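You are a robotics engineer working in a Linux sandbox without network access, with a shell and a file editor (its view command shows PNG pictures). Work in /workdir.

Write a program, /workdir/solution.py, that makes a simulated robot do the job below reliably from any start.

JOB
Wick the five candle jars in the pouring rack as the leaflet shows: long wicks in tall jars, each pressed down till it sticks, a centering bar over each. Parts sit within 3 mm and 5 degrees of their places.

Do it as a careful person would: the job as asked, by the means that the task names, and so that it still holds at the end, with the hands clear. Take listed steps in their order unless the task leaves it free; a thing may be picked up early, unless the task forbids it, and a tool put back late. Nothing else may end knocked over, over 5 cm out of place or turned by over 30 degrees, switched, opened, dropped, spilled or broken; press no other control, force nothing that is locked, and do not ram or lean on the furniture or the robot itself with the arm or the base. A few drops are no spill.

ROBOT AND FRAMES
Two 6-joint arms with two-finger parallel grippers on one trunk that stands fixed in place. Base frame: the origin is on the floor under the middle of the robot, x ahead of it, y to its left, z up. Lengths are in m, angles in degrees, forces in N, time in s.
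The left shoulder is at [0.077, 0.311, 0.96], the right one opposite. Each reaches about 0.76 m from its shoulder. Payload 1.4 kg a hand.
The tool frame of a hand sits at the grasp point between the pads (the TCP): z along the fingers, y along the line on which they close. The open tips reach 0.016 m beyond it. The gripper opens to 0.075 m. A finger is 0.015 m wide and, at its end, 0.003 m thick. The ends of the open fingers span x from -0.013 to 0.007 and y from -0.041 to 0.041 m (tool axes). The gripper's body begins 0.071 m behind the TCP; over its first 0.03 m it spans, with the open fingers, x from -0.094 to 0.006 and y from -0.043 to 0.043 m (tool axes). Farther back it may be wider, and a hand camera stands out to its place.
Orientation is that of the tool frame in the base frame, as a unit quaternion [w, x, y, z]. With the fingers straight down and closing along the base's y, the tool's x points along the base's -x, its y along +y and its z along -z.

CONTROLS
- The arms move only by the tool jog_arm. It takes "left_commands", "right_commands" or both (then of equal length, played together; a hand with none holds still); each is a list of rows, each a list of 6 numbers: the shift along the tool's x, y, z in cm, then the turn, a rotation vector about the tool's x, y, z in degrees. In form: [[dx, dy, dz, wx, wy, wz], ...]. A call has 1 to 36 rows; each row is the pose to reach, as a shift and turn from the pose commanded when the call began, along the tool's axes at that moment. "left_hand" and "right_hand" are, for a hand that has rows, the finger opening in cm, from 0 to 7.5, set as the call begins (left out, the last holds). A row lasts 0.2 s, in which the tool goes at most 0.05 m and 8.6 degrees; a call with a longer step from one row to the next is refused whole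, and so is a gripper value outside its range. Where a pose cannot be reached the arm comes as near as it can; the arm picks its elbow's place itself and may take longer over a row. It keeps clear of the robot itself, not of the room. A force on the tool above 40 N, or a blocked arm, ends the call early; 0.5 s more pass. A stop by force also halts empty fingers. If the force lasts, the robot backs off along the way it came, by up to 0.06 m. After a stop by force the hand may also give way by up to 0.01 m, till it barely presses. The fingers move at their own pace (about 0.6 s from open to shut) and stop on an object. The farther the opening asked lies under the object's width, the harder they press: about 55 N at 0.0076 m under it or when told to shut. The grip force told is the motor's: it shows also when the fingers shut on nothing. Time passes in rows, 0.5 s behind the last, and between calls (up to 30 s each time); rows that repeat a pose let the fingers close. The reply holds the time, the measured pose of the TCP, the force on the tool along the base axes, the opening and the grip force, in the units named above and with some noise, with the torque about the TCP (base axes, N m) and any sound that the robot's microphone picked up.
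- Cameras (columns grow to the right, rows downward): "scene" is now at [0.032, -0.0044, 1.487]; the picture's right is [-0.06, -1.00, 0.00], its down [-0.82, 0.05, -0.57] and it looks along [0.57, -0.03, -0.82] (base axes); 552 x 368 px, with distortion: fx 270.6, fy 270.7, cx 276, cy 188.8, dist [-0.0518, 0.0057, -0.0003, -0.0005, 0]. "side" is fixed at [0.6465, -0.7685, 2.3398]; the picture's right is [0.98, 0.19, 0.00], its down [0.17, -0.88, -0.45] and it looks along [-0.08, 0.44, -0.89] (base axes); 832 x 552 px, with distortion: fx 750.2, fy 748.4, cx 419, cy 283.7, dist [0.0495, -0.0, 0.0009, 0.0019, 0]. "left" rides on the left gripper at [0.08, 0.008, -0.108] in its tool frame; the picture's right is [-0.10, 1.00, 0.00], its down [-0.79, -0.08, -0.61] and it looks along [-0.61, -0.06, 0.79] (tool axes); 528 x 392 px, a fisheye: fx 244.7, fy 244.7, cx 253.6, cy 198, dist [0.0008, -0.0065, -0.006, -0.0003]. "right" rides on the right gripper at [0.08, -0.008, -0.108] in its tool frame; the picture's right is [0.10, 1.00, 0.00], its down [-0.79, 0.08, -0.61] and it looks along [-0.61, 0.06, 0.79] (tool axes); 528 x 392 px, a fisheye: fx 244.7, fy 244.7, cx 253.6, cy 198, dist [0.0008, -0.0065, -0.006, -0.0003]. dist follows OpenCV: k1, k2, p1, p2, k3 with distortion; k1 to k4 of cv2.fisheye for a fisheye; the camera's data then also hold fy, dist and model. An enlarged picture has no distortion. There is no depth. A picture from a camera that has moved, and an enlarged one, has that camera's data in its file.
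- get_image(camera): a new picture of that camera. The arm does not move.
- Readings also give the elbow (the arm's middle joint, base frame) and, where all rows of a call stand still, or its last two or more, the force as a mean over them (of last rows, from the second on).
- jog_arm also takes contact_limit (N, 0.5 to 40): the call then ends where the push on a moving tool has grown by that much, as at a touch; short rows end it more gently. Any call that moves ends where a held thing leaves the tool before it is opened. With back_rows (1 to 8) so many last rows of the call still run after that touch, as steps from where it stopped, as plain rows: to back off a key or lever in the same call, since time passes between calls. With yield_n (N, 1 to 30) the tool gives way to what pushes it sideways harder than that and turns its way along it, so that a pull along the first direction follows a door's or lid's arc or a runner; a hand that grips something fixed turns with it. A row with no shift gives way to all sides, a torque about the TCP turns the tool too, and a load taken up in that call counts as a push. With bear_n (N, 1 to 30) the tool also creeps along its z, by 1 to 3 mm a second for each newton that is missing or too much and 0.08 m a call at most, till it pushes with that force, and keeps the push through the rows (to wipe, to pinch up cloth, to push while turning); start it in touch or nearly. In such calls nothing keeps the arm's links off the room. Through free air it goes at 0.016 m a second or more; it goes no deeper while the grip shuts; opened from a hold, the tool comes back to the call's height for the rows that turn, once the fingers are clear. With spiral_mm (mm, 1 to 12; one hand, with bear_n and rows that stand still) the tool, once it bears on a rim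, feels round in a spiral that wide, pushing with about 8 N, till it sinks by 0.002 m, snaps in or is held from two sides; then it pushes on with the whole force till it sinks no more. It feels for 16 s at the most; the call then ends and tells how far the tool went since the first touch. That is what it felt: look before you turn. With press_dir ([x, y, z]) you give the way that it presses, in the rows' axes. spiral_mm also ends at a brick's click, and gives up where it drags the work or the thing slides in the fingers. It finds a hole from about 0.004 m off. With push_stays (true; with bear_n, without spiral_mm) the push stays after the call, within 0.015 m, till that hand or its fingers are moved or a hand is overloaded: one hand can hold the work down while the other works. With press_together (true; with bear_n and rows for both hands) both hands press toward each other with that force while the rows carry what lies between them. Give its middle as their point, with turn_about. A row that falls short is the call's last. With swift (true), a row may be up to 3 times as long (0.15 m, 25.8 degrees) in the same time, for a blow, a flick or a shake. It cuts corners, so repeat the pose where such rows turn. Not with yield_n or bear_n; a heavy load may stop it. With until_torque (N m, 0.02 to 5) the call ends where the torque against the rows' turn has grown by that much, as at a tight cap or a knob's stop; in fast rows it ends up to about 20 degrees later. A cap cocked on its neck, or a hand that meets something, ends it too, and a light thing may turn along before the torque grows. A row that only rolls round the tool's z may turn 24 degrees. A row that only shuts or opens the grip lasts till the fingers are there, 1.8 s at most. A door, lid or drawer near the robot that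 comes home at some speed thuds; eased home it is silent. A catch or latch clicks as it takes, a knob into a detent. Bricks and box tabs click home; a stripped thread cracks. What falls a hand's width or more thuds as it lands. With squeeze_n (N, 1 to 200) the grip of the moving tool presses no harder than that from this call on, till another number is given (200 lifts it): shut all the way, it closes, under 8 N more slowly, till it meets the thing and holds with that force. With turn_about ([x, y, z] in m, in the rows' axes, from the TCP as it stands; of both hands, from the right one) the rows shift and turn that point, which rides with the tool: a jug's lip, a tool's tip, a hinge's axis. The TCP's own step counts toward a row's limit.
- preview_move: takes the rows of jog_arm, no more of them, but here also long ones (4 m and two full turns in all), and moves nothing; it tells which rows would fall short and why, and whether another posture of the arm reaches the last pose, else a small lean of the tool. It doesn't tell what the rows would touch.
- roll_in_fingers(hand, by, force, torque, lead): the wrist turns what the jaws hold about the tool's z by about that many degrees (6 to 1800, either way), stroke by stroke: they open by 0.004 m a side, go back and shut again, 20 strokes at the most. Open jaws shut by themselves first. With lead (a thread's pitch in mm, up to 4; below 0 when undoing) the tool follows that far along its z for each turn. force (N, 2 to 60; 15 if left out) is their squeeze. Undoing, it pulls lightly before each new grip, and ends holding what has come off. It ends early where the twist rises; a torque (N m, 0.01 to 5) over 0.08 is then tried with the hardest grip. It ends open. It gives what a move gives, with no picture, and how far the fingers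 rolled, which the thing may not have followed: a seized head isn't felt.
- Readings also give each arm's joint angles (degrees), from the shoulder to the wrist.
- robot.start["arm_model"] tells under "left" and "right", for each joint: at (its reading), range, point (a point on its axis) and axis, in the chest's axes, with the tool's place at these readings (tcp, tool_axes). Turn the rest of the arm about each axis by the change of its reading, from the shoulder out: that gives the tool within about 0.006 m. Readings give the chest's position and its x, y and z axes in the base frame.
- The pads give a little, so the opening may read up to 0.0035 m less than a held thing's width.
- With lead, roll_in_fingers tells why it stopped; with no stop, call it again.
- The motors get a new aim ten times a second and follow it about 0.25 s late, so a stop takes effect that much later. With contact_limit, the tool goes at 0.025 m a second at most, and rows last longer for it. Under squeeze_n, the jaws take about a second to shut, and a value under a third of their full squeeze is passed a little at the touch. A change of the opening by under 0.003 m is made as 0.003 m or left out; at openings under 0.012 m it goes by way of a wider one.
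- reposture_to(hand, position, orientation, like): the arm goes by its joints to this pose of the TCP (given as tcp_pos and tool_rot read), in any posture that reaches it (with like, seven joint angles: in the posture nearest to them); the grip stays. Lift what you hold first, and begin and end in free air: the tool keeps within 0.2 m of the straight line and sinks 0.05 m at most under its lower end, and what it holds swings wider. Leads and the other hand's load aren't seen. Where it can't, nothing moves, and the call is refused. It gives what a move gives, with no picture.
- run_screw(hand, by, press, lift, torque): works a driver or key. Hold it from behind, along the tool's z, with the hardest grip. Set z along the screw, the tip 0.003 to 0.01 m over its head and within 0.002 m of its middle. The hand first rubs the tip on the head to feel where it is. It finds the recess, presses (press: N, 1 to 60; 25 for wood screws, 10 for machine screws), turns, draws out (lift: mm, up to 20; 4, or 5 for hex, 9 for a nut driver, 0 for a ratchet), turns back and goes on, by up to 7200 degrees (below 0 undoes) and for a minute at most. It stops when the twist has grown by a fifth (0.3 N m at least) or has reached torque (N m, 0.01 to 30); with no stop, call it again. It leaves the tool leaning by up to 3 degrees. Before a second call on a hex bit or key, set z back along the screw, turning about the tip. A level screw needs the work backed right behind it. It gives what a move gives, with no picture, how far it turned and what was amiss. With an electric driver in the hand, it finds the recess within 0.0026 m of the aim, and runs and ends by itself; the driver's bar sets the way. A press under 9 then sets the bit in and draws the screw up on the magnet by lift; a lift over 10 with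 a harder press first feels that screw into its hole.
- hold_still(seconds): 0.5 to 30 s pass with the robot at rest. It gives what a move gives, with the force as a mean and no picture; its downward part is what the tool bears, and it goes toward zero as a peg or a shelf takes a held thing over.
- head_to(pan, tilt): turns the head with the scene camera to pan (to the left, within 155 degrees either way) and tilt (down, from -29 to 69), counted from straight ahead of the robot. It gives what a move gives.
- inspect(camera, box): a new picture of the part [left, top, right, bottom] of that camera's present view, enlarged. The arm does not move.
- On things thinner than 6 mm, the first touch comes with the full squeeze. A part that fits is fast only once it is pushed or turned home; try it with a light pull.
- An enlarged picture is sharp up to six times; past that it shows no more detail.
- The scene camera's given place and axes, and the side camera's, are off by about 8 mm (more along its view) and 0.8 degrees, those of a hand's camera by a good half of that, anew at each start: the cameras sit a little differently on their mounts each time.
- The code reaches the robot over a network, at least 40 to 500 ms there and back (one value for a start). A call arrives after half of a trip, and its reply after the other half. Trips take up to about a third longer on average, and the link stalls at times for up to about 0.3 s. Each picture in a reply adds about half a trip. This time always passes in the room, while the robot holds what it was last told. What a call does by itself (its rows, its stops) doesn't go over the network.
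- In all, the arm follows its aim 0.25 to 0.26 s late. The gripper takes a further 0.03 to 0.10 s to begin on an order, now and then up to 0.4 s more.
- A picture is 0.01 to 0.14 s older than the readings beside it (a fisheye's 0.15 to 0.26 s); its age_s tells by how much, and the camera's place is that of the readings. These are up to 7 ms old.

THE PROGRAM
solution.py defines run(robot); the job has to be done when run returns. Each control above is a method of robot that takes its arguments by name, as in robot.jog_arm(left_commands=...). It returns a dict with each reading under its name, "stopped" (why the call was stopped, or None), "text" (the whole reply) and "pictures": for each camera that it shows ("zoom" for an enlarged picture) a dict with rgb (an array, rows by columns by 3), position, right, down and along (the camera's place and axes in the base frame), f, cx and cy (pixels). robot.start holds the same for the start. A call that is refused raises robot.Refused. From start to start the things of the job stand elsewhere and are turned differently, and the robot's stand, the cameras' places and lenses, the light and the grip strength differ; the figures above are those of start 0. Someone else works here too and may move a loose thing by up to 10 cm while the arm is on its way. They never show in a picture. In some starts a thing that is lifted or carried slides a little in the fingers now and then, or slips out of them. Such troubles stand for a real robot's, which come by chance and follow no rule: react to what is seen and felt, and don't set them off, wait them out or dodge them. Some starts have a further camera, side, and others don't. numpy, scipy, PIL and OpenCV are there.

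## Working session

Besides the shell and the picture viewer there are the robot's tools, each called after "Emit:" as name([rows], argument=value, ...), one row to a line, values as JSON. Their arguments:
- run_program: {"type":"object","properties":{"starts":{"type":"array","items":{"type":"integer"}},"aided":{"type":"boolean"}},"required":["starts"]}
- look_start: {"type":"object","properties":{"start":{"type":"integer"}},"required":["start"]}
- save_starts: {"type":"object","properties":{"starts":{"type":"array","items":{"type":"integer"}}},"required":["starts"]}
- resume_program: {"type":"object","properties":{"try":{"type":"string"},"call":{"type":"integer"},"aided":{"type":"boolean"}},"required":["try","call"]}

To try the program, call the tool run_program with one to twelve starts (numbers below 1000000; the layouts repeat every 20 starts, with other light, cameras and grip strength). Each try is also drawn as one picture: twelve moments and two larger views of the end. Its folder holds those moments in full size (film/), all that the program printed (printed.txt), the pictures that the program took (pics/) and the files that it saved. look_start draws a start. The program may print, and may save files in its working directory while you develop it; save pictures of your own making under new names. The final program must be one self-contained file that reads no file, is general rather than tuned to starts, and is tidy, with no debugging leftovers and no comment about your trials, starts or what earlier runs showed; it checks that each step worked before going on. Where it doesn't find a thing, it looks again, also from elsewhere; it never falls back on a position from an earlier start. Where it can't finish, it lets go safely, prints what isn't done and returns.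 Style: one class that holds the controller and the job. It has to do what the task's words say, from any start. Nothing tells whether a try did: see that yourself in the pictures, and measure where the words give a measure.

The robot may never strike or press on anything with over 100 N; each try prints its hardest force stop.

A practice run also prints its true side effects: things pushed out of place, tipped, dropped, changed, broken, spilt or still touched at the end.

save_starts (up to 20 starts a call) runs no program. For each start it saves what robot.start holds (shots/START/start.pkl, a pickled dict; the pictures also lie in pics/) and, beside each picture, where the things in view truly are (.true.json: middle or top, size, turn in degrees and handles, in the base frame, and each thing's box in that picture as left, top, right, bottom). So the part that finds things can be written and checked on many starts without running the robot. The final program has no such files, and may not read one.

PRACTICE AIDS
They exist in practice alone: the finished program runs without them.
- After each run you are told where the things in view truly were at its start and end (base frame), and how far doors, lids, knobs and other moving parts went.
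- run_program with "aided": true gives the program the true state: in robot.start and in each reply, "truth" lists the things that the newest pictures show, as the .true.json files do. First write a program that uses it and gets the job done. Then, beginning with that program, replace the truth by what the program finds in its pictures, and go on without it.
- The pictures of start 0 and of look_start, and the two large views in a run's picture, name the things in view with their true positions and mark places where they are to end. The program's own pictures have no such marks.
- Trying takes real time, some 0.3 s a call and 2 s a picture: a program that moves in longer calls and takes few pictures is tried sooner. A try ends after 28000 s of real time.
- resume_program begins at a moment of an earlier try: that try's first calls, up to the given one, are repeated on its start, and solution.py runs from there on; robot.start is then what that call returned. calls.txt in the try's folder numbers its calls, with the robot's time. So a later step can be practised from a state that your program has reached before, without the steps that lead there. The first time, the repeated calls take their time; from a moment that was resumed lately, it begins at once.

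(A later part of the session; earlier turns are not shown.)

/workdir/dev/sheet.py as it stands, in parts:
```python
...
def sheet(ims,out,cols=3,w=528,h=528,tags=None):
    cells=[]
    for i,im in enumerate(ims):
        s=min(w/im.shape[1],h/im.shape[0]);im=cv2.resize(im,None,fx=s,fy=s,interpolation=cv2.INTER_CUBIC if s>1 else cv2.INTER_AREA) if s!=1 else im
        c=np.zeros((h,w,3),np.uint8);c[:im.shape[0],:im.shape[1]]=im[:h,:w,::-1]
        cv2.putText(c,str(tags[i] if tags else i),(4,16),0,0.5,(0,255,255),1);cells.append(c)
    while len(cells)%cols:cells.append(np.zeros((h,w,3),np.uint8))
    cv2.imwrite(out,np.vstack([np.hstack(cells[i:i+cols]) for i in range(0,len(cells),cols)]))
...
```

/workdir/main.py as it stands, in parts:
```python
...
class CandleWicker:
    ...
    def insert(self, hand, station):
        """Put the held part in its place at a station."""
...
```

```bash
cd /workdir && cat src/d_track.py src/g_plan.py
```

```text
    def calibrate_camera(self, hand):
        """Find how the camera sits on its hand, from the fingers at two openings."""
        for opening in (0.04, 0.075):
            self.set_opening(hand, opening)
            fingers = SimpleNamespace(kind="fingers", swatch=np.zeros((0, 3)),
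                                      edges=numbered(finger_edges(self.arms[hand].opening)))
            view = self.look(hand, carry(self.where(hand), fingers.edges[fingers.edges[:, 2] > -0.025, :3]))
            fit = self.fit_known(view, hand, fingers)
            if fit is None or fit.quality < FAIR_FIT:
                return False
            self.absorb(hand, hand, fit)
        return True

    def track(self, view, part, slacks=(NUDGE, SLIDE)):
        """Update a part from a view, allowing for it having moved by each of `slacks` in turn.

        Returns True if it was found, False if it is missing, None if it is out of sight.
        """
        fit, moved = self.fit_known(view, part), part.play
        least_share = {"rack": 0.06, "wick": 0.15, "bar": 0.45 if part.parent == OTHER[view.hand] else 0.25}
        if fit is None or fit.share < least_share.get(part.kind, 0.25):
            return None
        freedom = np.array([1, 1, 0.1, 0.1, 0.1, 1]) if part.flat else 1
        held = part.parent in HANDS
        seated = part.parent is not None and not held
        for slack in slacks[:1] if held or (seated and part.kind == "wick") else slacks:
            if fit.quality < (0.55 if seated else SURE_FIT if slack is NUDGE else 0.65) or fit.strain > 15:
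                wider = self.fit_known(view, part, slack=np.diag(np.repeat(slack, 3) * freedom))
                if wider and wider.quality > fit.quality + 0.08 and wider.share > 0.7 * fit.share:
                    fit, moved = wider, part.play if slack is NUDGE else slack
        discoloured = part.parent is None and part.grips and colour_error(view, fit) > 0.15
        if fit.quality < (0.8 if discoloured else 0.64 if part.parent == view.hand else FAIR_FIT):
            return False
        self.loosen(part, np.repeat([0.03 * MM, 0.02 * DEG], 3) * freedom)
        states = self.arms[view.hand].states[PLAY]
        for share in (0.1, 0.25, 0.5, 1, 2):
            if self.surprise(view.hand, part, fit) > 25:
                if not slacks:
                    return False
                self.loosen(part, share * np.repeat(moved, 3) * freedom)
                self.covariance[states, states] += (2 * share * PLAY_SPREAD) ** 2 * (part.parent != view.hand)
        self.absorb(view.hand, part, fit)
        return True

    def outline_of(self, part):
        return carry(self.where(part), part.skin)

    def observe(self, hand, parts, points=None):
        """Look closely at some parts; tell for each what `track` found."""
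        if points is None:
            points = np.vstack([self.outline_of(part) for part in parts])
        view = self.look(hand, points)
        found = [self.track(view, part) for part in parts]
        return [self.find_in_hand(hand) if result is False and part.parent == hand else result
                for part, result in zip(parts, found)]

    def find_in_hand(self, hand):
        """Look for the held part wherever it may have slid and turned to between the pads."""
        part, pads = self.arms[hand].holding, self.where(hand) @ frame(UP * 0.008)
        hold, guesses = inverse(pads) @ self.where(part), []
        for depth, angle in itertools.product(range(-7, 29, 7), range(-48, 49, 12)):
            guess = shifted(pads @ frame(rotation=turn([0, angle * DEG, 0])) @ hold, -depth * MM * way_out(pads))
            if np.linalg.norm(carry(inverse(pads) @ guess, part.skin)[:, ::2], axis=1).min() < 0.011:
                guesses.append((guess, 6 * bool(depth or angle) + abs(depth) / 4 + abs(angle) / 7))
        view = self.look(hand, np.vstack([carry(guess, part.skin) for guess, _ in guesses] + [pads[:3, 3]]))
        self.claim_edges(view, [other for other in self.parts if other is not part])
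        play = twice(pads[:3, :3]) * [3 * MM, 0.6 * MM, 3 * MM, 1.5 * DEG, 5 * DEG, 1.5 * DEG]
        best, most = None, 0
        for guess, doubt in guesses:
            fit = self.fit_known(view, part, guess=guess, slack=lever(guess[:3, 3] - pads[:3, 3]) @ play)
            if fit and fit.quality > FAIR_FIT and evidence(view, fit) - doubt > most:
                best, most = fit, evidence(view, fit) - doubt
        if best is not None:
            part.pose = inverse(self.where(hand)) @ best.pose
            self.loosen(part, np.repeat(NUDGE, 3))
            self.absorb(hand, part, best)
        return best is not None

    def close_up(self, hand, part):
        """A close picture that shows all of a part, whichever size it is."""
        return self.look(hand, np.vstack([carry(self.where(part), model.skin) for model in self.models[part.kind]]))

    def reconsider(self, view, part):
        """Correct a part that a view shows to be of the other length, or another way up."""
        pose, middle = self.where(part), frame(UP * part.height / 2)
        eye = unit((self.camera(view.hand)[0] - pose @ middle)[:3, 3])
        if part.kind == "jar" and abs(eye @ pose[:3, 2]) < np.cos(30 * DEG):
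            return      # from its side, it looks the same either way up
        rolls = {"jar": (180,), "wick": (), "bar": (90, 180, 270)}[part.kind]
        rivals = [(part, pose)] + [(part, pose @ middle @ frame(rotation=turn([roll * DEG, 0, 0])) @ inverse(middle))
                                   for roll in rolls]
        rivals += [(model, pose) for model in self.models["wick"] if part.kind == "wick" and model.size != part.size]
        fits = [self.fit_known(view, part, model, guess, np.diag(np.repeat([MM, DEG], 3))) for model, guess in rivals]
        if all(fits) and max(fit.quality for fit in fits) > 0.6:
            # A jar's opening and a bar's feet have so many edges that some of them fit even the far side.
            scores = [evidence(view, fit) - 4 * (part.kind == "jar" and eye @ fit.pose[:3, 2] > 0)
                      + 150 * fit.quality * (part.kind == "bar") for fit in fits]
            best = np.argmax(scores - 3 * (np.arange(len(fits)) > 0))
            model, guess = rivals[best]
            if model is not part:
                vars(part).update(vars(model))
            elif best:
                part.pose = part.pose @ inverse(pose) @ guess
                self.loosen(part, np.repeat([2 * MM, DEG], 3))

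    def rest_on_bench(self, part):
        """If a part is about as it would rest on the board or table, it rests on it."""
        pose = self.where(part)
        gap = self.edge_gap(carry(pose, UP * part.height / 2))
        rest = shifted(settled(part, pose), UP * (TABLE - BOARD) * (gap < 0))
        twist = twist_between(pose, rest)
        if np.linalg.norm(twist[3:]) < (2 if abs(gap) < 0.03 else 4) * DEG and abs(twist[2]) < 4 * MM:
            self.constrain(part, None, rest, [1, 1, (0.3 if gap > 0 else 0.8) * MM, 0.15 * DEG, 0.15 * DEG, 10])
            part.flat = gap > 0.035

    # ------------------------------------------------------------ planning

    def rate_holds(self, hand, part, pose, tools, opening, rise, obstacles):
        """For each grip: the cost of holding the part with it at `pose`, and the tool's pose."""
        options = (pose @ symmetries(part))[None] @ tools[:, None]
        flat = options.reshape(-1, 4, 4)
        cost = np.full(len(flat), np.inf)
        index = np.nonzero(flat[:, 2, 2] < -np.cos(75 * DEG))[0]
        room = np.minimum(self.joints_for(hand, flat[index])[1],
                          self.joints_for(hand, shifted(flat[index], UP * rise))[1])
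        held = part.parent in HANDS     # then its grip may have turned out a little unlike the plan
        grace, fine = 2 * MM * held, room > 2.5 * DEG * (not held)
        index, room = index[fine], room[fine]
        corners = hand_corners(opening)
        above, around = self.room_gaps(carry(flat[index], corners), pose[0, 3])
        tips = corners[:, 2] > 0
        gap = np.minimum(above[:, ~tips].min(1), around.min(1))
        fine = (above[:, tips].min(1) > 1.2 * MM - 2 * grace) & (gap > 3 * MM - grace)
        index, room = index[fine], room[fine]
        gap = np.minimum(gap[fine], hand_gaps(flat[index], opening, obstacles, 0.016))
        arm, lean = self.arms[hand], np.arccos(-flat[index, 2, 2].clip(-1, 1))
        unseen = hidden_by_stand((flat[index] @ arm.mount)[:, :3, 3], pose[:3, 3] - [0.015, 0, 0])
        across = np.abs(np.arctan2(*(pose[:3, 3] - arm.points[0])[1::-1]))
        cost[index] = np.where(gap > 2.5 * MM - grace, 0, np.inf) + (
            2 * np.maximum(1 - room / (12 * DEG), 0) ** 2 + 5 * np.maximum(1 - gap / 0.016, 0) ** 3
            + (lean / (50 * DEG)) ** 2 + 2 * unseen + max(across / DEG - 60, 0) / 8)
        for side, tool in self.mishaps:
            change = np.abs(flat - tool)[:, :3]
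            cost += 1.5 * (side == hand) * (change[..., :3].max((1, 2)) < 0.4) * (change[..., 3].max(1) < 0.03)
        cost = cost.reshape(options.shape[:2])
        best = cost.argmin(1)
        return cost.min(1), options[np.arange(len(best)), best]

    def holds(self, part, pose, rise, without=None):
        """For each hand and kind of grip, the costs and tool poses of `rate_holds`."""
        obstacles = self.obstacles(but=[part, without])
        return {(hand, number): self.rate_holds(hand, part, pose, way.tools, way.width + OPEN_BY,
                                                rise, obstacles)
                for hand in HANDS for number, way in enumerate(part.grips)}

    @staticmethod
    def best_move(part, first, second):
        """The cheapest way to take a part with one of the first holds to one of the second."""
        (hand, number), total = min(((key, first[key][0] + second[key][0] + part.grips[key[1]].cost)
                                     for key in first), key=lambda option: option[1].min())
        best = total.argmin()
        return SimpleNamespace(part=part, cost=total[best], hand=hand, width=part.grips[number].width,
                               tool=first[hand, number][1][best], stop=None)

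    def free_spots(self, part, count):
        """Places on the board with room to put a part down, the handiest first."""
        grid = np.array(list(itertools.product(np.linspace(-1, 1, 12), np.linspace(-1, 1, 30), [0])))
        spots = carry(self.where(self.board), grid * (np.r_[BOARD_HALF, 0] - 0.04))
        others = self.obstacles(but=[part, self.board])
        room = cKDTree(others[:, :2]).query(spots[:, :2])[0] - np.abs(part.skin[:, :2]).max()
        reach = np.max([np.linalg.norm((spots - arm.points[0])[:, :2], axis=1)
                        for arm in self.arms.values()], axis=0)
        score = np.minimum(room, 0.045) - 0.25 * np.maximum(reach - 0.45, 0)
        chosen = []
        for spot in spots[np.argsort(-score)][room[np.argsort(-score)] > 0.012]:
            if len(chosen) < count and all(np.linalg.norm(spot - other) > 0.045 for other in chosen):
                chosen.append(spot)
        return chosen

    def laid_down(self, part, attitude):
        """Poses in which a part could be put down on the board, turned as `attitude`."""
        upright = attitude[2, 2] > 0.999
        yaws = [0] if upright and part.round else np.arange(0, 180 if upright else 360, 22.5) * DEG
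        return [resting(part, turn(UP * yaw) @ attitude, spot) for spot in self.free_spots(part, 5) for yaw in yaws]

    def plan_stop(self, part, there=None):
        """The cheapest move of a part to a free place on the board, on its way to one of the holds `there`.

        It is put down upright if it can be. Else it is put down less far turned, at a place
        from which it can be turned on; a bar may be let go a little early, to tip the rest of the way.
        """
        here, best = self.holds(part, self.where(part), PICK_RISE), None
        for roll in ROLLS[part.kind]:
            further = roll - tilt_of(self.where(part)) / DEG
            if further > 45 or (best is not None and np.isfinite(best.cost)):
                break
            onward = {}
            for short in (0, 15) if part.kind == "bar" and further < -45 else (0,):
                for stop in self.laid_down(part, turn([(roll + short) * DEG, 0, 0])):
                    halfway = self.holds(part, stop, PICK_RISE)
                    after = self.holds(part, settled(part, stop), PICK_RISE) if short else halfway
                    rest = STOP_COST + short / 15 + (self.best_move(part, after, there).cost if there else 0)
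                    move = self.best_move(part, here, halfway)
                    move.cost, move.stop = move.cost + rest, stop
                    best = move if best is None or move.cost < best.cost else best
                    for key, (cost, _) in halfway.items():
                        onward[key] = (np.minimum(onward.get(key, [np.inf])[0], cost + rest), None)
            there = onward
        return best

    def plan_move(self, kind, station):
        """The next move that brings a part to a station: straight there, or to the board first.

        If there is none, the move takes another part out of the way.
        """
        goal, rise = self.place_of(kind, station), self.way_in(kind, station) + 0.02
        parts, strays = self.spares(kind, station), self.strays(station)
        for stray in strays:
            if len(strays) == 1 and any(stray is part for part in parts):
                parts = strays
            elif np.isfinite((move := self.plan_stop(stray)).cost):
                return move
        ends = [self.holds(part, goal, rise) for part in parts]
        moves = [self.best_move(part, self.holds(part, self.where(part), PICK_RISE), there)
                 for part, there in zip(parts, ends)]
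        reachable = any(np.isfinite(cost).any() for cost, _ in ends[0].values())
        for part, there in zip(parts, ends):
            if reachable and min(move.cost for move in moves) > STOP_COST + 1 + 2 * (len(moves) > len(parts)):
                moves.append(self.plan_stop(part, there))
        best = min(moves, key=lambda move: move.cost)
        if np.isfinite(best.cost):
            return best
        for part in parts:
            for other in self.blockers(part, *((self.where(part), PICK_RISE) if reachable else (goal, rise))):
                if np.isfinite((move := self.plan_stop(other)).cost):
                    return move
        self.lose(parts[0])     # it may have been misjudged: find it anew
        raise RuntimeError(f"no hand can bring a {parts[0].name} to its place")

    def blockers(self, part, pose, rise):
        """The loose parts that cost most of the ways to hold a part at a pose, the worst first."""
        def ways(without):
            return sum(np.isfinite(cost).sum() for cost, _ in self.holds(part, pose, rise, without).values())

        now = ways(None)
        gains = [(ways(other) - now, other) for other in self.loose_parts()
                 if other is not part and np.linalg.norm((self.where(other) - pose)[:3, 3]) < 0.15]
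        return [other for gain, other in sorted(gains, key=lambda option: -option[0]) if gain > 0.2 * now]

    def spares(self, kind, station):
        """The loose parts that would do for a station."""
        return [part for part in self.loose_parts() if part.name == name_of(kind, LEAFLET_ORDER[station])]

    def strays(self, station):
        """The loose parts that lie in or on a station, the highest first."""
        middle = carry(self.where(self.rack), ring_seat(station))
        return sorted((part for part in self.loose_parts()
                       if np.linalg.norm((self.outline_of(part) - middle)[:, :2], axis=1).min() < RING_MOUTH),
                      key=lambda part: -self.outline_of(part)[:, 2].max())

    @staticmethod
    def seat(kind, station):
        """Where a part of this kind belongs, in the frame of the rack."""
        height = {"jar": 0, "wick": RECESS_FLOOR, "bar": JAR_HEIGHT[LEAFLET_ORDER[station]] - BAR_UNDERSIDE}
        return level_frame(ring_seat(station) + UP * (RACK_PLATE + height[kind]), np.pi / 2)

    @staticmethod
    def way_in(kind, station):
        """How far a part goes down from where it first meets its seat."""
        size = LEAFLET_ORDER[station]
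        return {"jar": RING_TOP - RACK_PLATE, "wick": JAR_HEIGHT[size] - RECESS_FLOOR,
                "bar": WICK_HEIGHT[size] + RECESS_FLOOR - JAR_HEIGHT[size]}[kind]

    def place_of(self, kind, station, rise=0.0):
        """The world pose of a part that is `rise` above its seat, going by what carries it."""
        pose, placed = shifted(self.where(self.rack) @ self.seat(kind, station), UP * rise), self.stations[station]
        if kind == "wick":
            pose[:2, 3] = self.where(placed["jar"])[:2, 3]
        if kind == "bar":
            wick = self.where(placed["wick"])
            along = min(pose[2, 3] + BAR_UNDERSIDE - wick[2, 3], placed["wick"].height)
            pose[:2, 3] = carry(wick, UP * along)[:2]
        return pose

    def seat_error(self, part, station):
        """How far a part is shifted, and turned, from its place at a station."""
        seat = self.where(self.rack) @ self.seat(part.kind, station)
        return extent(twist_between(seat @ nearest_spin(part, inverse(seat) @ self.where(part)), self.where(part)))

    def has_entered(self, part, station):
        """Whether a part is so near its place at a station that it needn't be lifted again."""
        return all(self.seat_error(part, station) < (6 * MM, 25 * DEG if part.kind == "bar" else 6 * DEG))
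```

```bash
cd /workdir && ls runs/022_start1275/pics/*.png | xargs -n1 basename | tr '\n' ' ' | sed 's/_zoom.png//g' | cut -c1-1500; cat runs/022_start1275/pics/$(ls runs/022_start1275/pics | grep json | sed -n 100p); cat dev/sheet.py
```

```text
000_left.png 000_right.png 000_scene.png 000_side.png 002 004 006 009 013 014 018 022 026 030 033 035 038 042 047 050 052 055 057 060 063 064 066 067 069 070 072 073 074 076 077 079 080 081 083 084 086 087 088 090 091 093 094 096 097 099 100 102 103 106 107 108 109 111 114 117 120 125 126 131 133 134 137 138 156 157 159 166 168 170 174 182 187 188 192 193 205 206 211 215 217 221 226 233 236 237 240 241 255 256 258 265 267 272 279 284 287 288 291 292 309 310 313 316 318 321 325 332 335 336 338 339 343 346 348 352 356 358 359 362 363 377 378 383 385 390 392 395 396 399 402 403 405 406 410 414 421 423 424 427 428 430 434 435 438 439 441 445 446 449 450 452 453 456 458 459 464 465 468 471 474 476 479 482 483 484 485 488 489 491 492 493 495 496 499 504 506 509 513 518 520 521 528 529 542 543 546 549 552 559 564 567 569 577 578 590 591 596 598 601 607 611 614 615 623 624 638 639 643 645 649 654 659 663 664 673 674 686 687 691 694 697 701 706 708 709 714 715 741 742 747 750 752 756 763 765 766 771 772 796 797 803 806 809 813 819 821 822 825 826 852 853 860 862 864 869 874 876 877 881 882 906 907 910 912 916 918 921 
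{"position": [0.3653, -0.2528, 0.9089], "right": [-0.7724, 0.6352, -0.0026], "down": [0.3005, 0.3689, 0.8795], "along": [0.5596, 0.6786, -0.4758], "f": 590.9, "cx": 258.1, "cy": 428.0, "age_s": 0.229}import sys,pickle,cv2,numpy as np
def sheet(ims,out,cols=3,w=528,h=528,tags=None):
    cells=[]
    for i,im in enumerate(ims):
        s=min(w/im.shape[1],h/im.shape[0]);im=cv2.resize(im,None,fx=s,fy=s,interpolation=cv2.INTER_CUBIC if s>1 else cv2.INTER_AREA) if s!=1 else im
        c=np.zeros((h,w,3),np.uint8);c[:im.shape[0],:im.shape[1]]=im[:h,:w,::-1]
        cv2.putText(c,str(tags[i] if tags else i),(4,16),0,0.5,(0,255,255),1);cells.append(c)
    while len(cells)%cols:cells.append(np.zeros((h,w,3),np.uint8))
    cv2.imwrite(out,np.vstack([np.hstack(cells[i:i+cols]) for i in range(0,len(cells),cols)]))
if __name__=='__main__':
    L=pickle.load(open(sys.argv[1],'rb'));idx=[int(a) for a in sys.argv[2:]] or range(len(L))
    sheet([L[i]['pic']['rgb'] for i in idx],'/workdir/v/a.png',tags=[f"{i} {L[i]['tag']}" for i in idx])
```

```bash
cd /workdir && cat > dev/pz.py <<'E'
import sys,glob,cv2;sys.path.insert(0,'dev')
from sheet import sheet
run,a,b=sys.argv[1],int(sys.argv[2]),int(sys.argv[3])
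fs=[f for f in sorted(glob.glob(f'runs/{run}/pics/*_zoom.png'),key=lambda f:int(f.split('/')[-1].split('_')[0])) if a<=int(f.split('/')[-1].split('_')[0])<=b]
k=int(sys.argv[4]) if len(sys.argv)>4 else 300
sheet([cv2.imread(f)[...,::-1] for f in fs],'v/a.png',1800//k,k,k,tags=[f.split('/')[-1].split('_')[0] for f in fs])
E
python dev/pz.py 022_start1275 309 453 260
```

```text
(no output)
```

View /workdir/v/a.png

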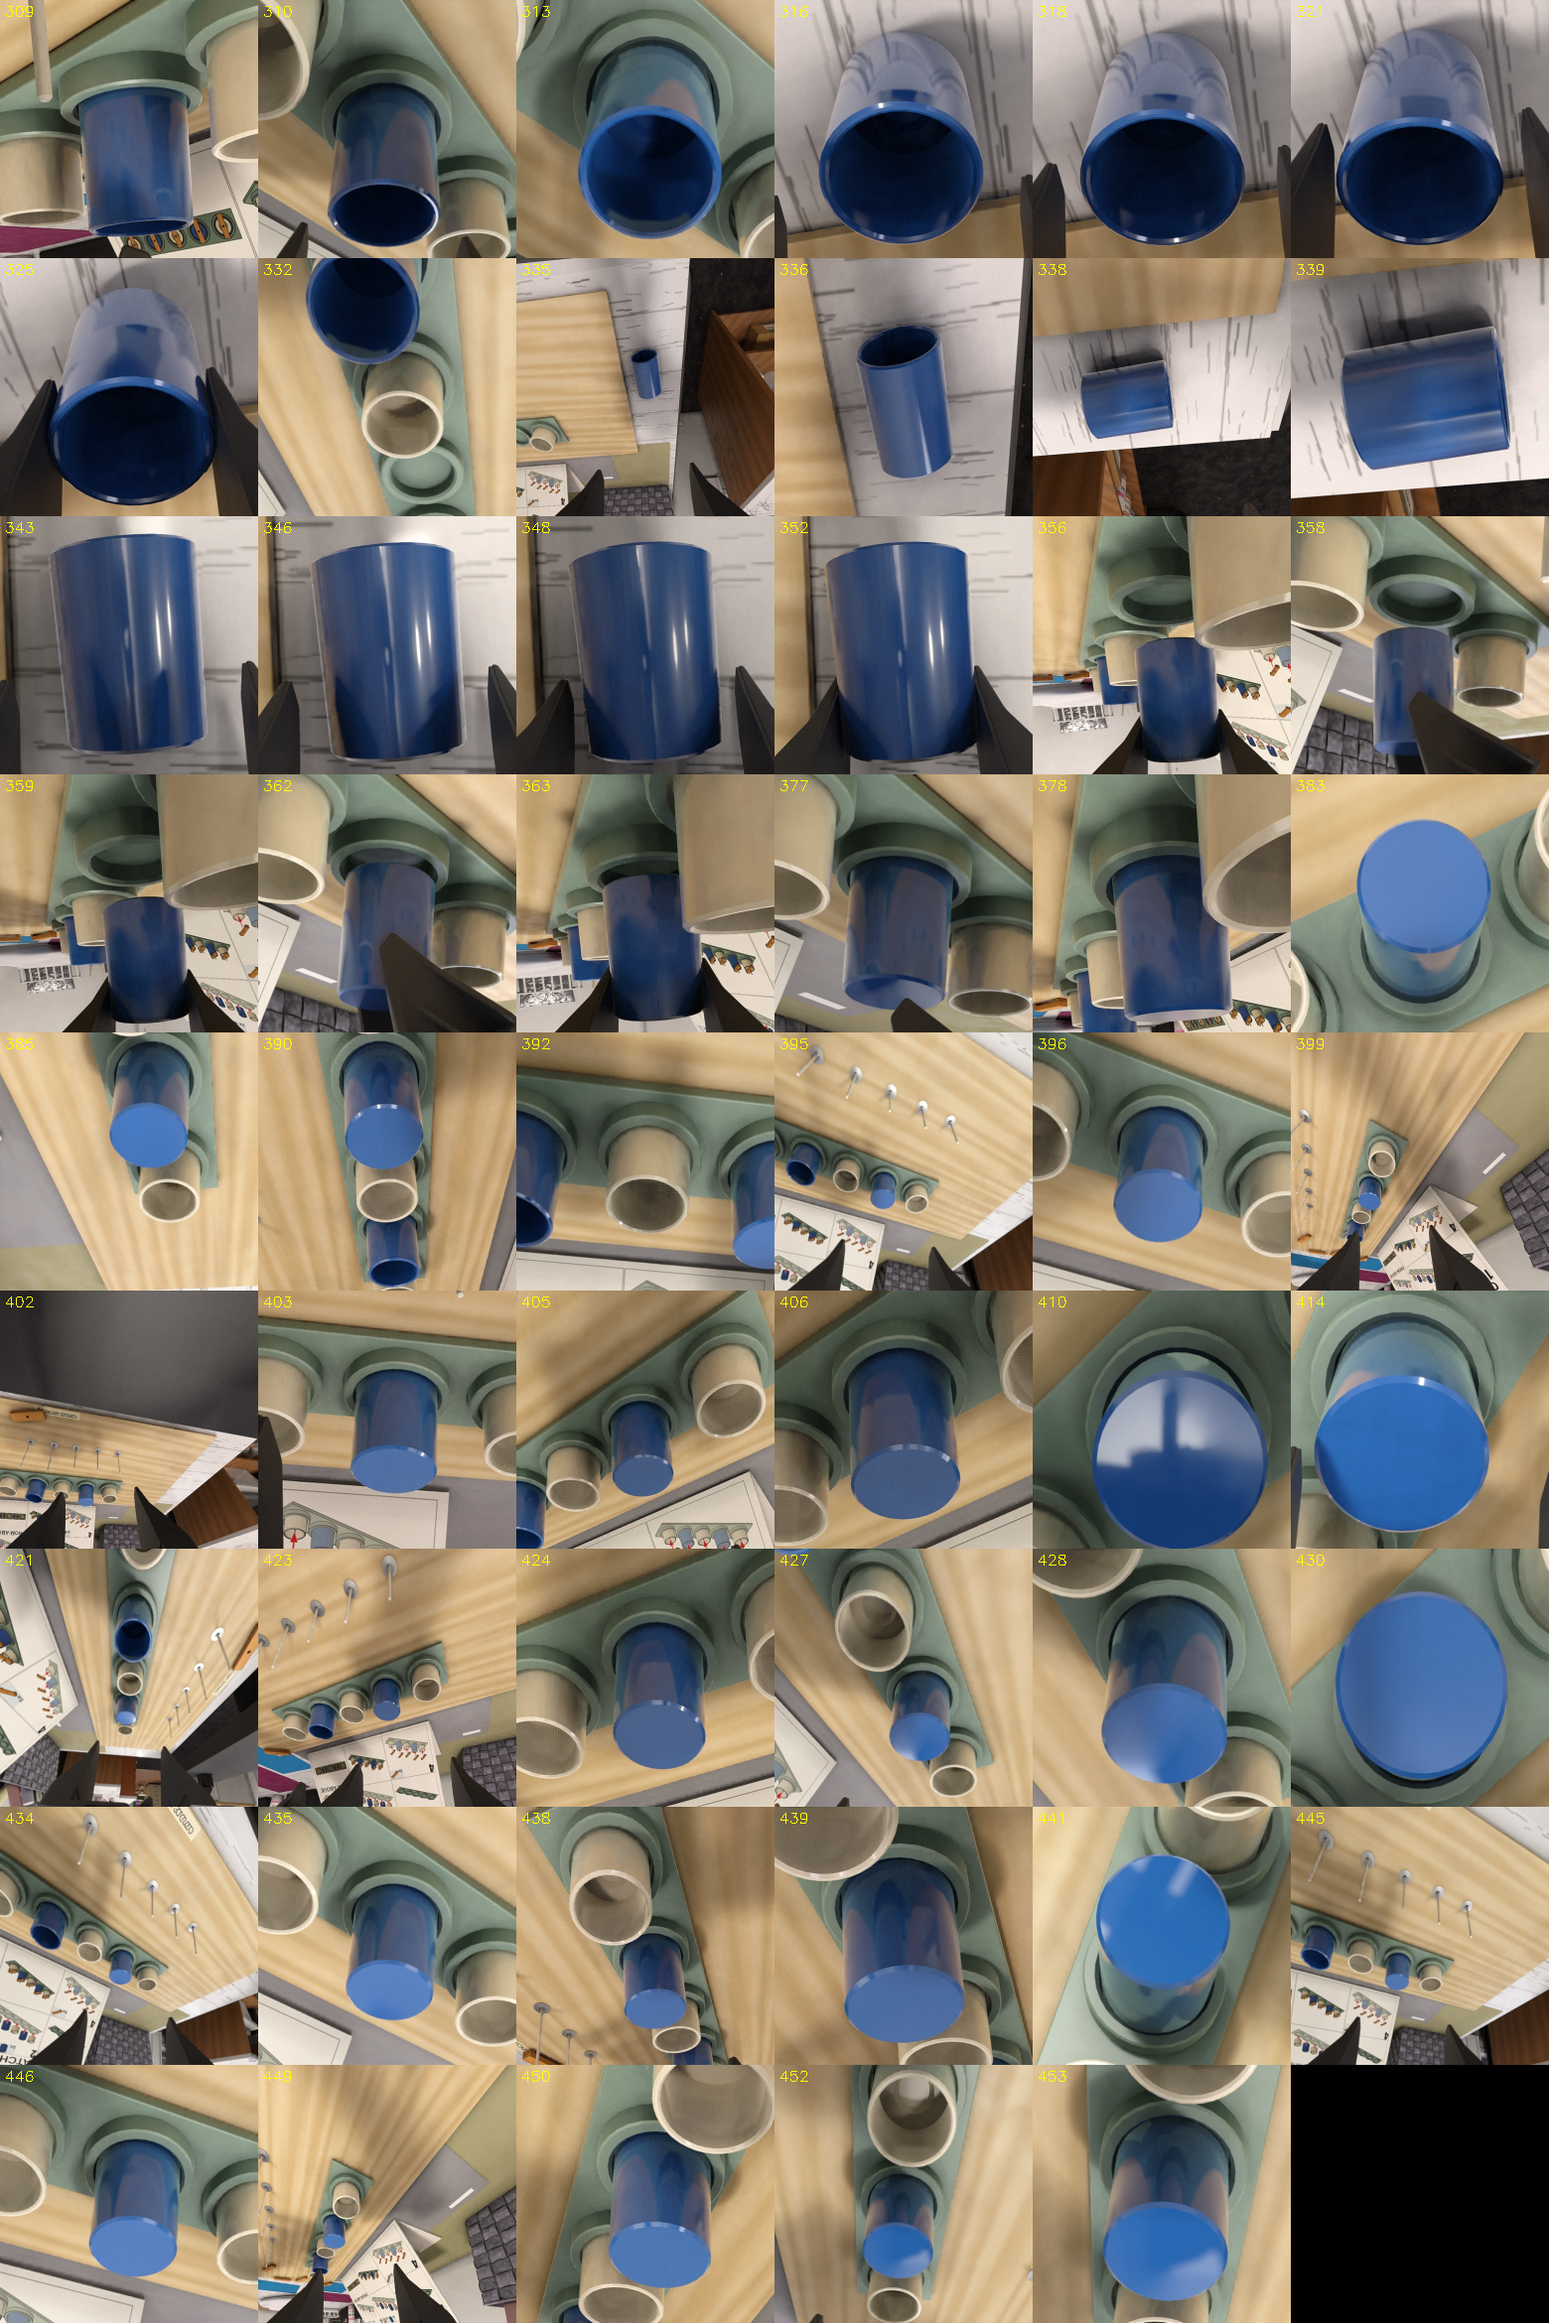

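```bash
cd /workdir && sed -n '/^def grips/,/^def lowest_of\|^# ---/p' src/a_head.py | head -50; ls runs/022_start1122/pics/*_zoom.png | xargs -n1 basename | sed 's/_zoom.png//g' | sort -n | tr '\n' ' ' | cut -c700-1500
```

```text
def grips(part):
    """Ways to hold a part: the tool's pose in the part's frame, the width held and a cost."""
    if part.kind == "jar":
        spots = [(UP * (part.height - depth), 0, 2 * JAR_RADIUS, 0.004, cost)
                 for depth, cost in ((0.014, 0), (0.008, 0.5))]
    elif part.kind == "wick":
        spots = [(UP * (part.height - depth), 0, 2 * WICK_RADIUS, along, cost)
                 for depth, along, cost in ((0.011, 0.005, 0), (0.012, 0.0135, 1.5), (0.03, 0.013, 2))]
    else:
        middle, (length, width) = (BAR_UNDERSIDE + BAR_TOP) / 2, 2 * np.array(BAR_HALF)
        places = [((x, 0, middle), 0, width, cost) for x, cost in ((0, 0), (-0.013, 0.8), (0.013, 0.8))]
        places += [(UP * z, np.pi / 2, length, cost) for z, cost in ((middle, 0.4), (BAR_UNDERSIDE, 0.8))]
        spots = [(point, heading, span, along, cost + extra) for point, heading, span, cost in places
                 for along, extra in ((0.0100, 0), (0.0125, 0.3), (0.0145, 0.8))]
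    ways = []
    for point, heading, width, along, cost in spots:
        pad = frame([(0.016 - along) / 3, 0, -along])
        tools = np.array([tool_frame(point, heading, lean) @ pad
                          for lean in np.arange(-180, 180, 5) * DEG])
        tools = tools[hand_gaps(tools, width + 0.012, part.skin) > 0.004]
        ways.append(SimpleNamespace(tools=tools, width=width, cost=cost))
    return ways


# ---------------------------------------------------------------- arm kinematics
 648 665 666 678 679 707 708 719 723 725 739 744 746 751 755 758 761 768 772 774 775 780 781 795 796 801 806 808 811 815 819 822 823 833 834 849 850 863 864 882 883 893 894 911 912 922 923 942 943 953 958 972 976 979 982 985 990 996 998 999 1008 1009 1021 1022 1027 1029 1032 1036 1040 1043 1044 1047 1048 1077 1078 1080 1083 1085 1090 1096 1098 1099 1103 1104 1138 1139 1144 1147 1150 1154 1159 1171 1176 1178 1181 1187 1191 1194 1195 1199 1200 1233 1234 1236 1238 1241 1245 1251 1253 1254 1258 1259 1285 1286 1289 1291 1294 1298 1303 1305 1306 1309 1310 1336 1337 1340 1342 1344 1347 1349 
```

```bash
cd /workdir && cat src/e_move.py
```

```text
    # ------------------------------------------------------------ moving

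    def jog(self, hand, commands, **options):
        """Send an arm through commanded poses. Returns why it stopped early, or None."""
        arm = self.arms[hand]
        for first in range(0, len(commands), 24):
            batch, into = commands[first:first + 24], inverse(arm.command)
            rows = [(twist_between(np.eye(4), into @ pose) / np.repeat([0.01, DEG], 3)).tolist()
                    for pose in batch]
            self.reply = self.robot.jog_arm(**{f"{hand}_commands": rows}, **options)
            for side in HANDS:
                self.note_motion(side, self.reading(side))
                self.arms[side].opening = self.reply[f"{side}_width"]
            arm.command, self.unrest = batch[-1], 0.35
            heard = self.reply["text"].partition("heard:")[2]
            self.sounds += [sound for sound in (SNAP, POP) if sound in heard]
            if self.reply["stopped"]:
                for each in self.arms.values():
                    each.command = each.reading
                return self.reply["stopped"]
        return None

    def set_opening(self, hand, opening, **options):
        opening = min(opening, 0.075)
        if opening == 0 or abs(opening - self.arms[hand].opening) > 1.5 * MM:
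            self.jog(hand, [self.arms[hand].command], **{f"{hand}_hand": 100 * opening}, **options)

    def reading_for(self, hand, tool):
        """What the arm has to read for its tool to be truly at this pose."""
        reading = tool
        for _ in range(3):
            reading = reading @ inverse(self.true_tool(hand, reading)[0]) @ tool
        return reading

    def command_for(self, hand, tool, push=0.0):
        """The command that brings the soft arm to a tool pose, pressing down with `push` N."""
        arm, reading = self.arms[hand], self.reading_for(hand, tool)
        joints = backward(arm, reading[None])[0][0]
        nominal, points, axes = forward(arm, joints)
        force = UP * ((arm.holding.weight if arm.holding else 0) - push)
        torques = (np.cross(nominal[:3, 3] - points, force) * axes).sum(1)
        return forward(arm, joints + torques / STIFFNESS)[0] @ inverse(nominal) @ reading

    def follow(self, hand, commands):
        """Send an arm through commands that should neither stop it nor cost it its load."""
        stopped = self.jog(hand, commands)
        self.check_grip(hand)
        if stopped:
            raise RuntimeError(f"the {hand} arm was stopped: {stopped}")

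    def steer(self, hand, tool, push=0.0, pace=0.012, rest=0):
        """Move straight to a nearby tool pose. Returns the twist by which it was missed."""
        arm = self.arms[hand]
        command = nudged(self.command_for(hand, tool, push), arm.trim)
        self.follow(hand, between(arm.command, command, pace, 4 * DEG) + [command] * rest)
        return twist_between(self.where(hand), tool)

    def trim_by(self, hand, miss, gains):
        """Add a share of a miss to the correction for the joints' friction."""
        trim = self.arms[hand].trim + miss * gains
        self.arms[hand].trim = np.r_[capped(trim[:3], 0.012), capped(trim[3:], 2 * DEG)]

    def align(self, hand, tool, within, height):
        """Steer to a tool pose until the hand is within the given distances of it."""
        for grace in 1.15 ** np.arange(10):
            miss = self.steer(hand, tool)
            aside, off, askew = np.linalg.norm(miss[:2]), abs(miss[2]), np.linalg.norm(miss[3:])
            if max(aside / within, off / height, askew / (0.8 * DEG)) < grace and max(aside, off) < 4 * MM:
                return
            self.trim_by(hand, miss, np.repeat([0.8 if aside > 1.5 * MM else 0.5,
                                                0.7 * (off > 0.7 * height),
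                                                0.6 * (askew > 0.5 * DEG)], [2, 1, 3]) / grace ** 0.5)
        raise RuntimeError(f"the {hand} hand doesn't get to its place")

    def check_grip(self, hand):
        arm = self.arms[hand]
        part = arm.holding
        if part is not None and arm.opening < max(arm.held_width - 4 * MM, 0.6 * MM):
            self.attach(part, None)
            arm.holding, self.fallen = None, part
            raise RuntimeError(f"the {part.name} slipped out of the {hand} hand")

    def joints_for(self, hand, tools):
        """Joint angles for a stack of true tool poses, and how much room the limits leave."""
        arm = self.arms[hand]
        own = self.state[arm.states]
        joints, bend = backward(arm, shifted(tools, -own[BASE][:3]))
        read = joints - own[OFFSET]
        room = np.minimum(read - arm.limits[:, 0], arm.limits[:, 1] - read).min(1)
        return joints, np.minimum(room, (bend - LEAST_BEND) / 2)

    def arm_balls(self, hand, tool):
        """Balls (x, y, z, radius) that cover an arm with its tool at this pose."""
        points = forward(self.arms[hand], self.joints_for(hand, tool[None])[0][0])[1]
        links = np.vstack([np.linspace(points[k], points[k + 1], 4) for k in (1, 2, 3)])
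        return np.vstack([np.c_[links, np.full(len(links), 0.055)],
                          np.c_[carry(tool, HAND_BALLS[:, :3]), HAND_BALLS[:, 3]]])

    def gap_to_other_arm(self, hand, tools, others=None):
        """How far the arm stays from the other one, as it stands or at the given tool poses."""
        other = OTHER[hand]
        theirs = np.vstack([self.arm_balls(other, tool) for tool in others or [self.where(other)]])
        own = np.array([self.arm_balls(hand, tool) for tool in tools])
        return (np.linalg.norm(own[:, :, None, :3] - theirs[:, :3], axis=3)
                - own[:, :, None, 3] - theirs[:, 3]).min(axis=(1, 2))

    def obstacles(self, but=()):
        """Surface points of all known things, save the given and the held ones."""
        return np.vstack([np.zeros((0, 3))] + [
            self.outline_of(part) for part in self.parts
            if part.parent not in HANDS and not any(part is other for other in but)])

    def room_gaps(self, points, farthest):
        """How far points stay above the bench, and from what stands behind it and the robot's body.

        Nothing is taken to stand close behind `farthest`, the x of a place that is known to be free.
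        """
        floor, back = BOARD, 0.57 if self.rack is None else self.where(self.rack)[0, 3] + 0.07
        if self.board is not None:
            pose = self.where(self.board)
            over = (np.abs(carry(inverse(pose), points)[..., :2]) < np.array(BOARD_HALF) + 2 * MM).all(-1)
            floor, back = np.where(over, BOARD, TABLE), pose[0, 3] + BOARD_HALF[0] + 0.02
        (x, y, z), shoulder = np.moveaxis(points, -1, 0), self.arms["left"].points[0]
        return z - floor, np.min([max(back, farthest + 0.043) + 0.2 * (z - BOARD) - x,
                                  np.maximum(x - STAND_FRONT, z - STAND_TOP),
                                  np.hypot(x - shoulder[0], np.abs(y) - shoulder[1]) - SHOULDER_RADIUS], axis=0)

    def path_gaps(self, hand, path, obstacles):
        """How far the hand, and what it holds, stay from everything at each pose of a path."""
        arm = self.arms[hand]
        points, gaps = hand_corners(arm.opening), hand_gaps(path, arm.opening, obstacles, 0.03)
        if arm.holding is not None:
            load = carry(arm.holding.pose, arm.holding.skin)
            points = np.vstack([points, load])
            gaps = np.minimum(gaps, cKDTree(obstacles).query(carry(path, load))[0].min(1) - 3 * MM)
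        above, around = self.room_gaps(carry(path, points), path[[0, -1], 0, 3].max() + 0.007)
        return np.minimum(gaps, np.minimum(above, around).min(1))

    def tool_at(self, hand, joints):
        arm = self.arms[hand]
        return shifted(forward(arm, joints)[0], self.state[arm.states[BASE]][:3])

    def within_reach(self, hand, tools):
        """The poses, changed where need be so that no joint comes to its end."""
        arm = self.arms[hand]
        low, high = (arm.limits + [2 * DEG, -2 * DEG]).T + self.state[arm.states[OFFSET]]
        return np.array([tool if room > 2 * DEG else self.tool_at(hand, np.clip(joints, low, high))
                         for tool, joints, room in zip(tools, *self.joints_for(hand, tools))])

    def plan_path(self, hand, goal, start=None):
        """The lowest free way to a tool pose, as legs up, across and down; none if there is no way."""
        start, obstacles = self.where(hand) if start is None else start, self.obstacles()
        ends = np.array([start, goal])
        joints = self.joints_for(hand, ends)[0]
        count = int(max(np.abs(joints[1] - joints[0]).max() / (2 * DEG),
                        np.linalg.norm(goal[:3, 3] - start[:3, 3]) / 0.008)) + 2
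        sweep = np.array([start, *(self.tool_at(hand, angles) for angles in np.linspace(*joints, count)[1:-1]), goal])
        end_gaps = np.minimum(self.path_gaps(hand, ends, obstacles) - 1.5 * MM, 0.016)
        best = (-0.008, [])
        for height in np.arange(0, 0.22, 0.015) + min(start[2, 3], goal[2, 3]):
            across = sweep.copy()
            across[:, 2, 3] = np.maximum(np.linspace(start[2, 3], goal[2, 3], count), height)
            moved = np.abs(across - sweep)[:, 2, 3] > MM
            if moved.any():
                across[moved] = self.within_reach(hand, across[moved])
            legs = [between(start, across[0], 0.008, 2 * DEG), list(across),
                    between(across[-1], goal, 0.008, 2 * DEG)]
            path = np.array(sum(legs, []))
            away = np.linalg.norm((path[:, None, :3, 3] - ends[:, :3, 3])[..., :2], axis=2)
            away += 0.2 * np.linalg.norm(path[:, None, :3, :3] - ends[:, :3, :3], axis=(2, 3))
            wanted = np.minimum((end_gaps + 0.4 * away).min(1), 0.016)
            spare = (self.path_gaps(hand, path, obstacles) - wanted).min()
            best = max(best, (spare, legs), key=lambda option: option[0])
            if spare >= 0:
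                break
        return best[1]

    def way_home(self, hand, start=None):
        """The legs by which a hand gets back to its own side, well above everything."""
        side = 1 if hand == "left" else -1
        return self.plan_path(hand, tool_frame([0.29, side * 0.44, BOARD + 0.22], side * 20 * DEG, 0), start)

    def park(self, hand):
        """Take a hand home; the other one first, if it is in the way."""
        if self.gap_to_other_arm(hand, waypoints(self.way_home(hand), self.where(hand))).min() < 0.01:
            self.run_legs(OTHER[hand], self.way_home(OTHER[hand]))
        self.run_legs(hand, self.way_home(hand))

    def travel(self, hand, goal):
        """Go to a tool pose by a free way. The other arm is parked if that crosses its own way home."""
        other, legs = OTHER[hand], self.plan_path(hand, goal)
        theirs = waypoints(self.way_home(other), self.where(other))
        if legs and self.gap_to_other_arm(hand, waypoints(legs, shifted(goal, -UP * PICK_RISE)), theirs).min() < 0.02:
            self.park(other)
            legs = self.plan_path(hand, goal)
        self.run_legs(hand, legs)

    def travel_to_best(self, hand, tools, scores):
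        """Go to the best of some tool poses that has a free way to it. Returns its index, or None."""
        for index in np.argsort(-scores)[:8]:
            if self.plan_path(hand, tools[index]):
                self.travel(hand, tools[index])
                return index
        return None

    def run_legs(self, hand, legs):
        arm = self.arms[hand]
        if not legs:
            raise RuntimeError(f"there is no free way for the {hand} hand")
        for leg in legs:
            if any(extent(twist_between(self.where(hand), leg[-1])) > (5 * MM, 1.5 * DEG)):
                self.recall_command(hand)
                commands = [arm.command]
                for tool in leg[2:-1:3] + leg[-1:]:
                    commands += between(commands[-1], self.command_for(hand, tool),
                                        0.03 if arm.holding else 0.042, 7.5 * DEG)
                arm.trim = np.zeros(6)
                self.follow(hand, commands[1:] + commands[-1:])
        self.recall_command(hand)

    def recall_command(self, hand):
        """The robot never tells its command; in free air, that is off the readings by friction alone."""
        arm = self.arms[hand]
        drift = twist_between(arm.command, self.command_for(hand, self.where(hand)))
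        friction = np.r_[capped(drift[:3], 7 * MM), capped(drift[3:], 0.9 * DEG)]
        arm.command = nudged(arm.command, drift - 0.8 * friction)

    def back_off(self, hand):
        """Raise open fingers from whatever lies between them."""
        tool = self.where(hand)
        if tool[2, 3] < BOARD + 0.15:
            self.steer(hand, self.within_reach(hand, shifted(tool[None], PICK_RISE * way_out(tool)))[0])

    def vantages(self, hand, target, distances, leans, height=0.0):
        """Free tool poses from which the camera sees a point clear of the fingers."""
        arm = self.arms[hand]
        sight = np.array([-np.sin(14 * DEG), 0, np.cos(14 * DEG)])
        tools = np.array([tool_frame(target, heading, lean * DEG) @ frame(-arm.mount[:3, 3] - distance * sight)
                          for heading in np.arange(24) * 15 * DEG for lean in leans for distance in distances])
        tools = tools[(self.joints_for(hand, tools)[1] > 6 * DEG) & (tools[:, 2, 3] > BOARD + height)]
        above, around = self.room_gaps(carry(tools, hand_corners(0.075)), target[0])
        free = np.minimum(np.minimum(above, around).min(1), hand_gaps(tools, 0.075, self.obstacles(), 0.03))
        return tools[free > 0.018]
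```

```bash
cd /workdir && python dev/pz.py 022_start1122 751 1032 225
```

```text
(no output)
```

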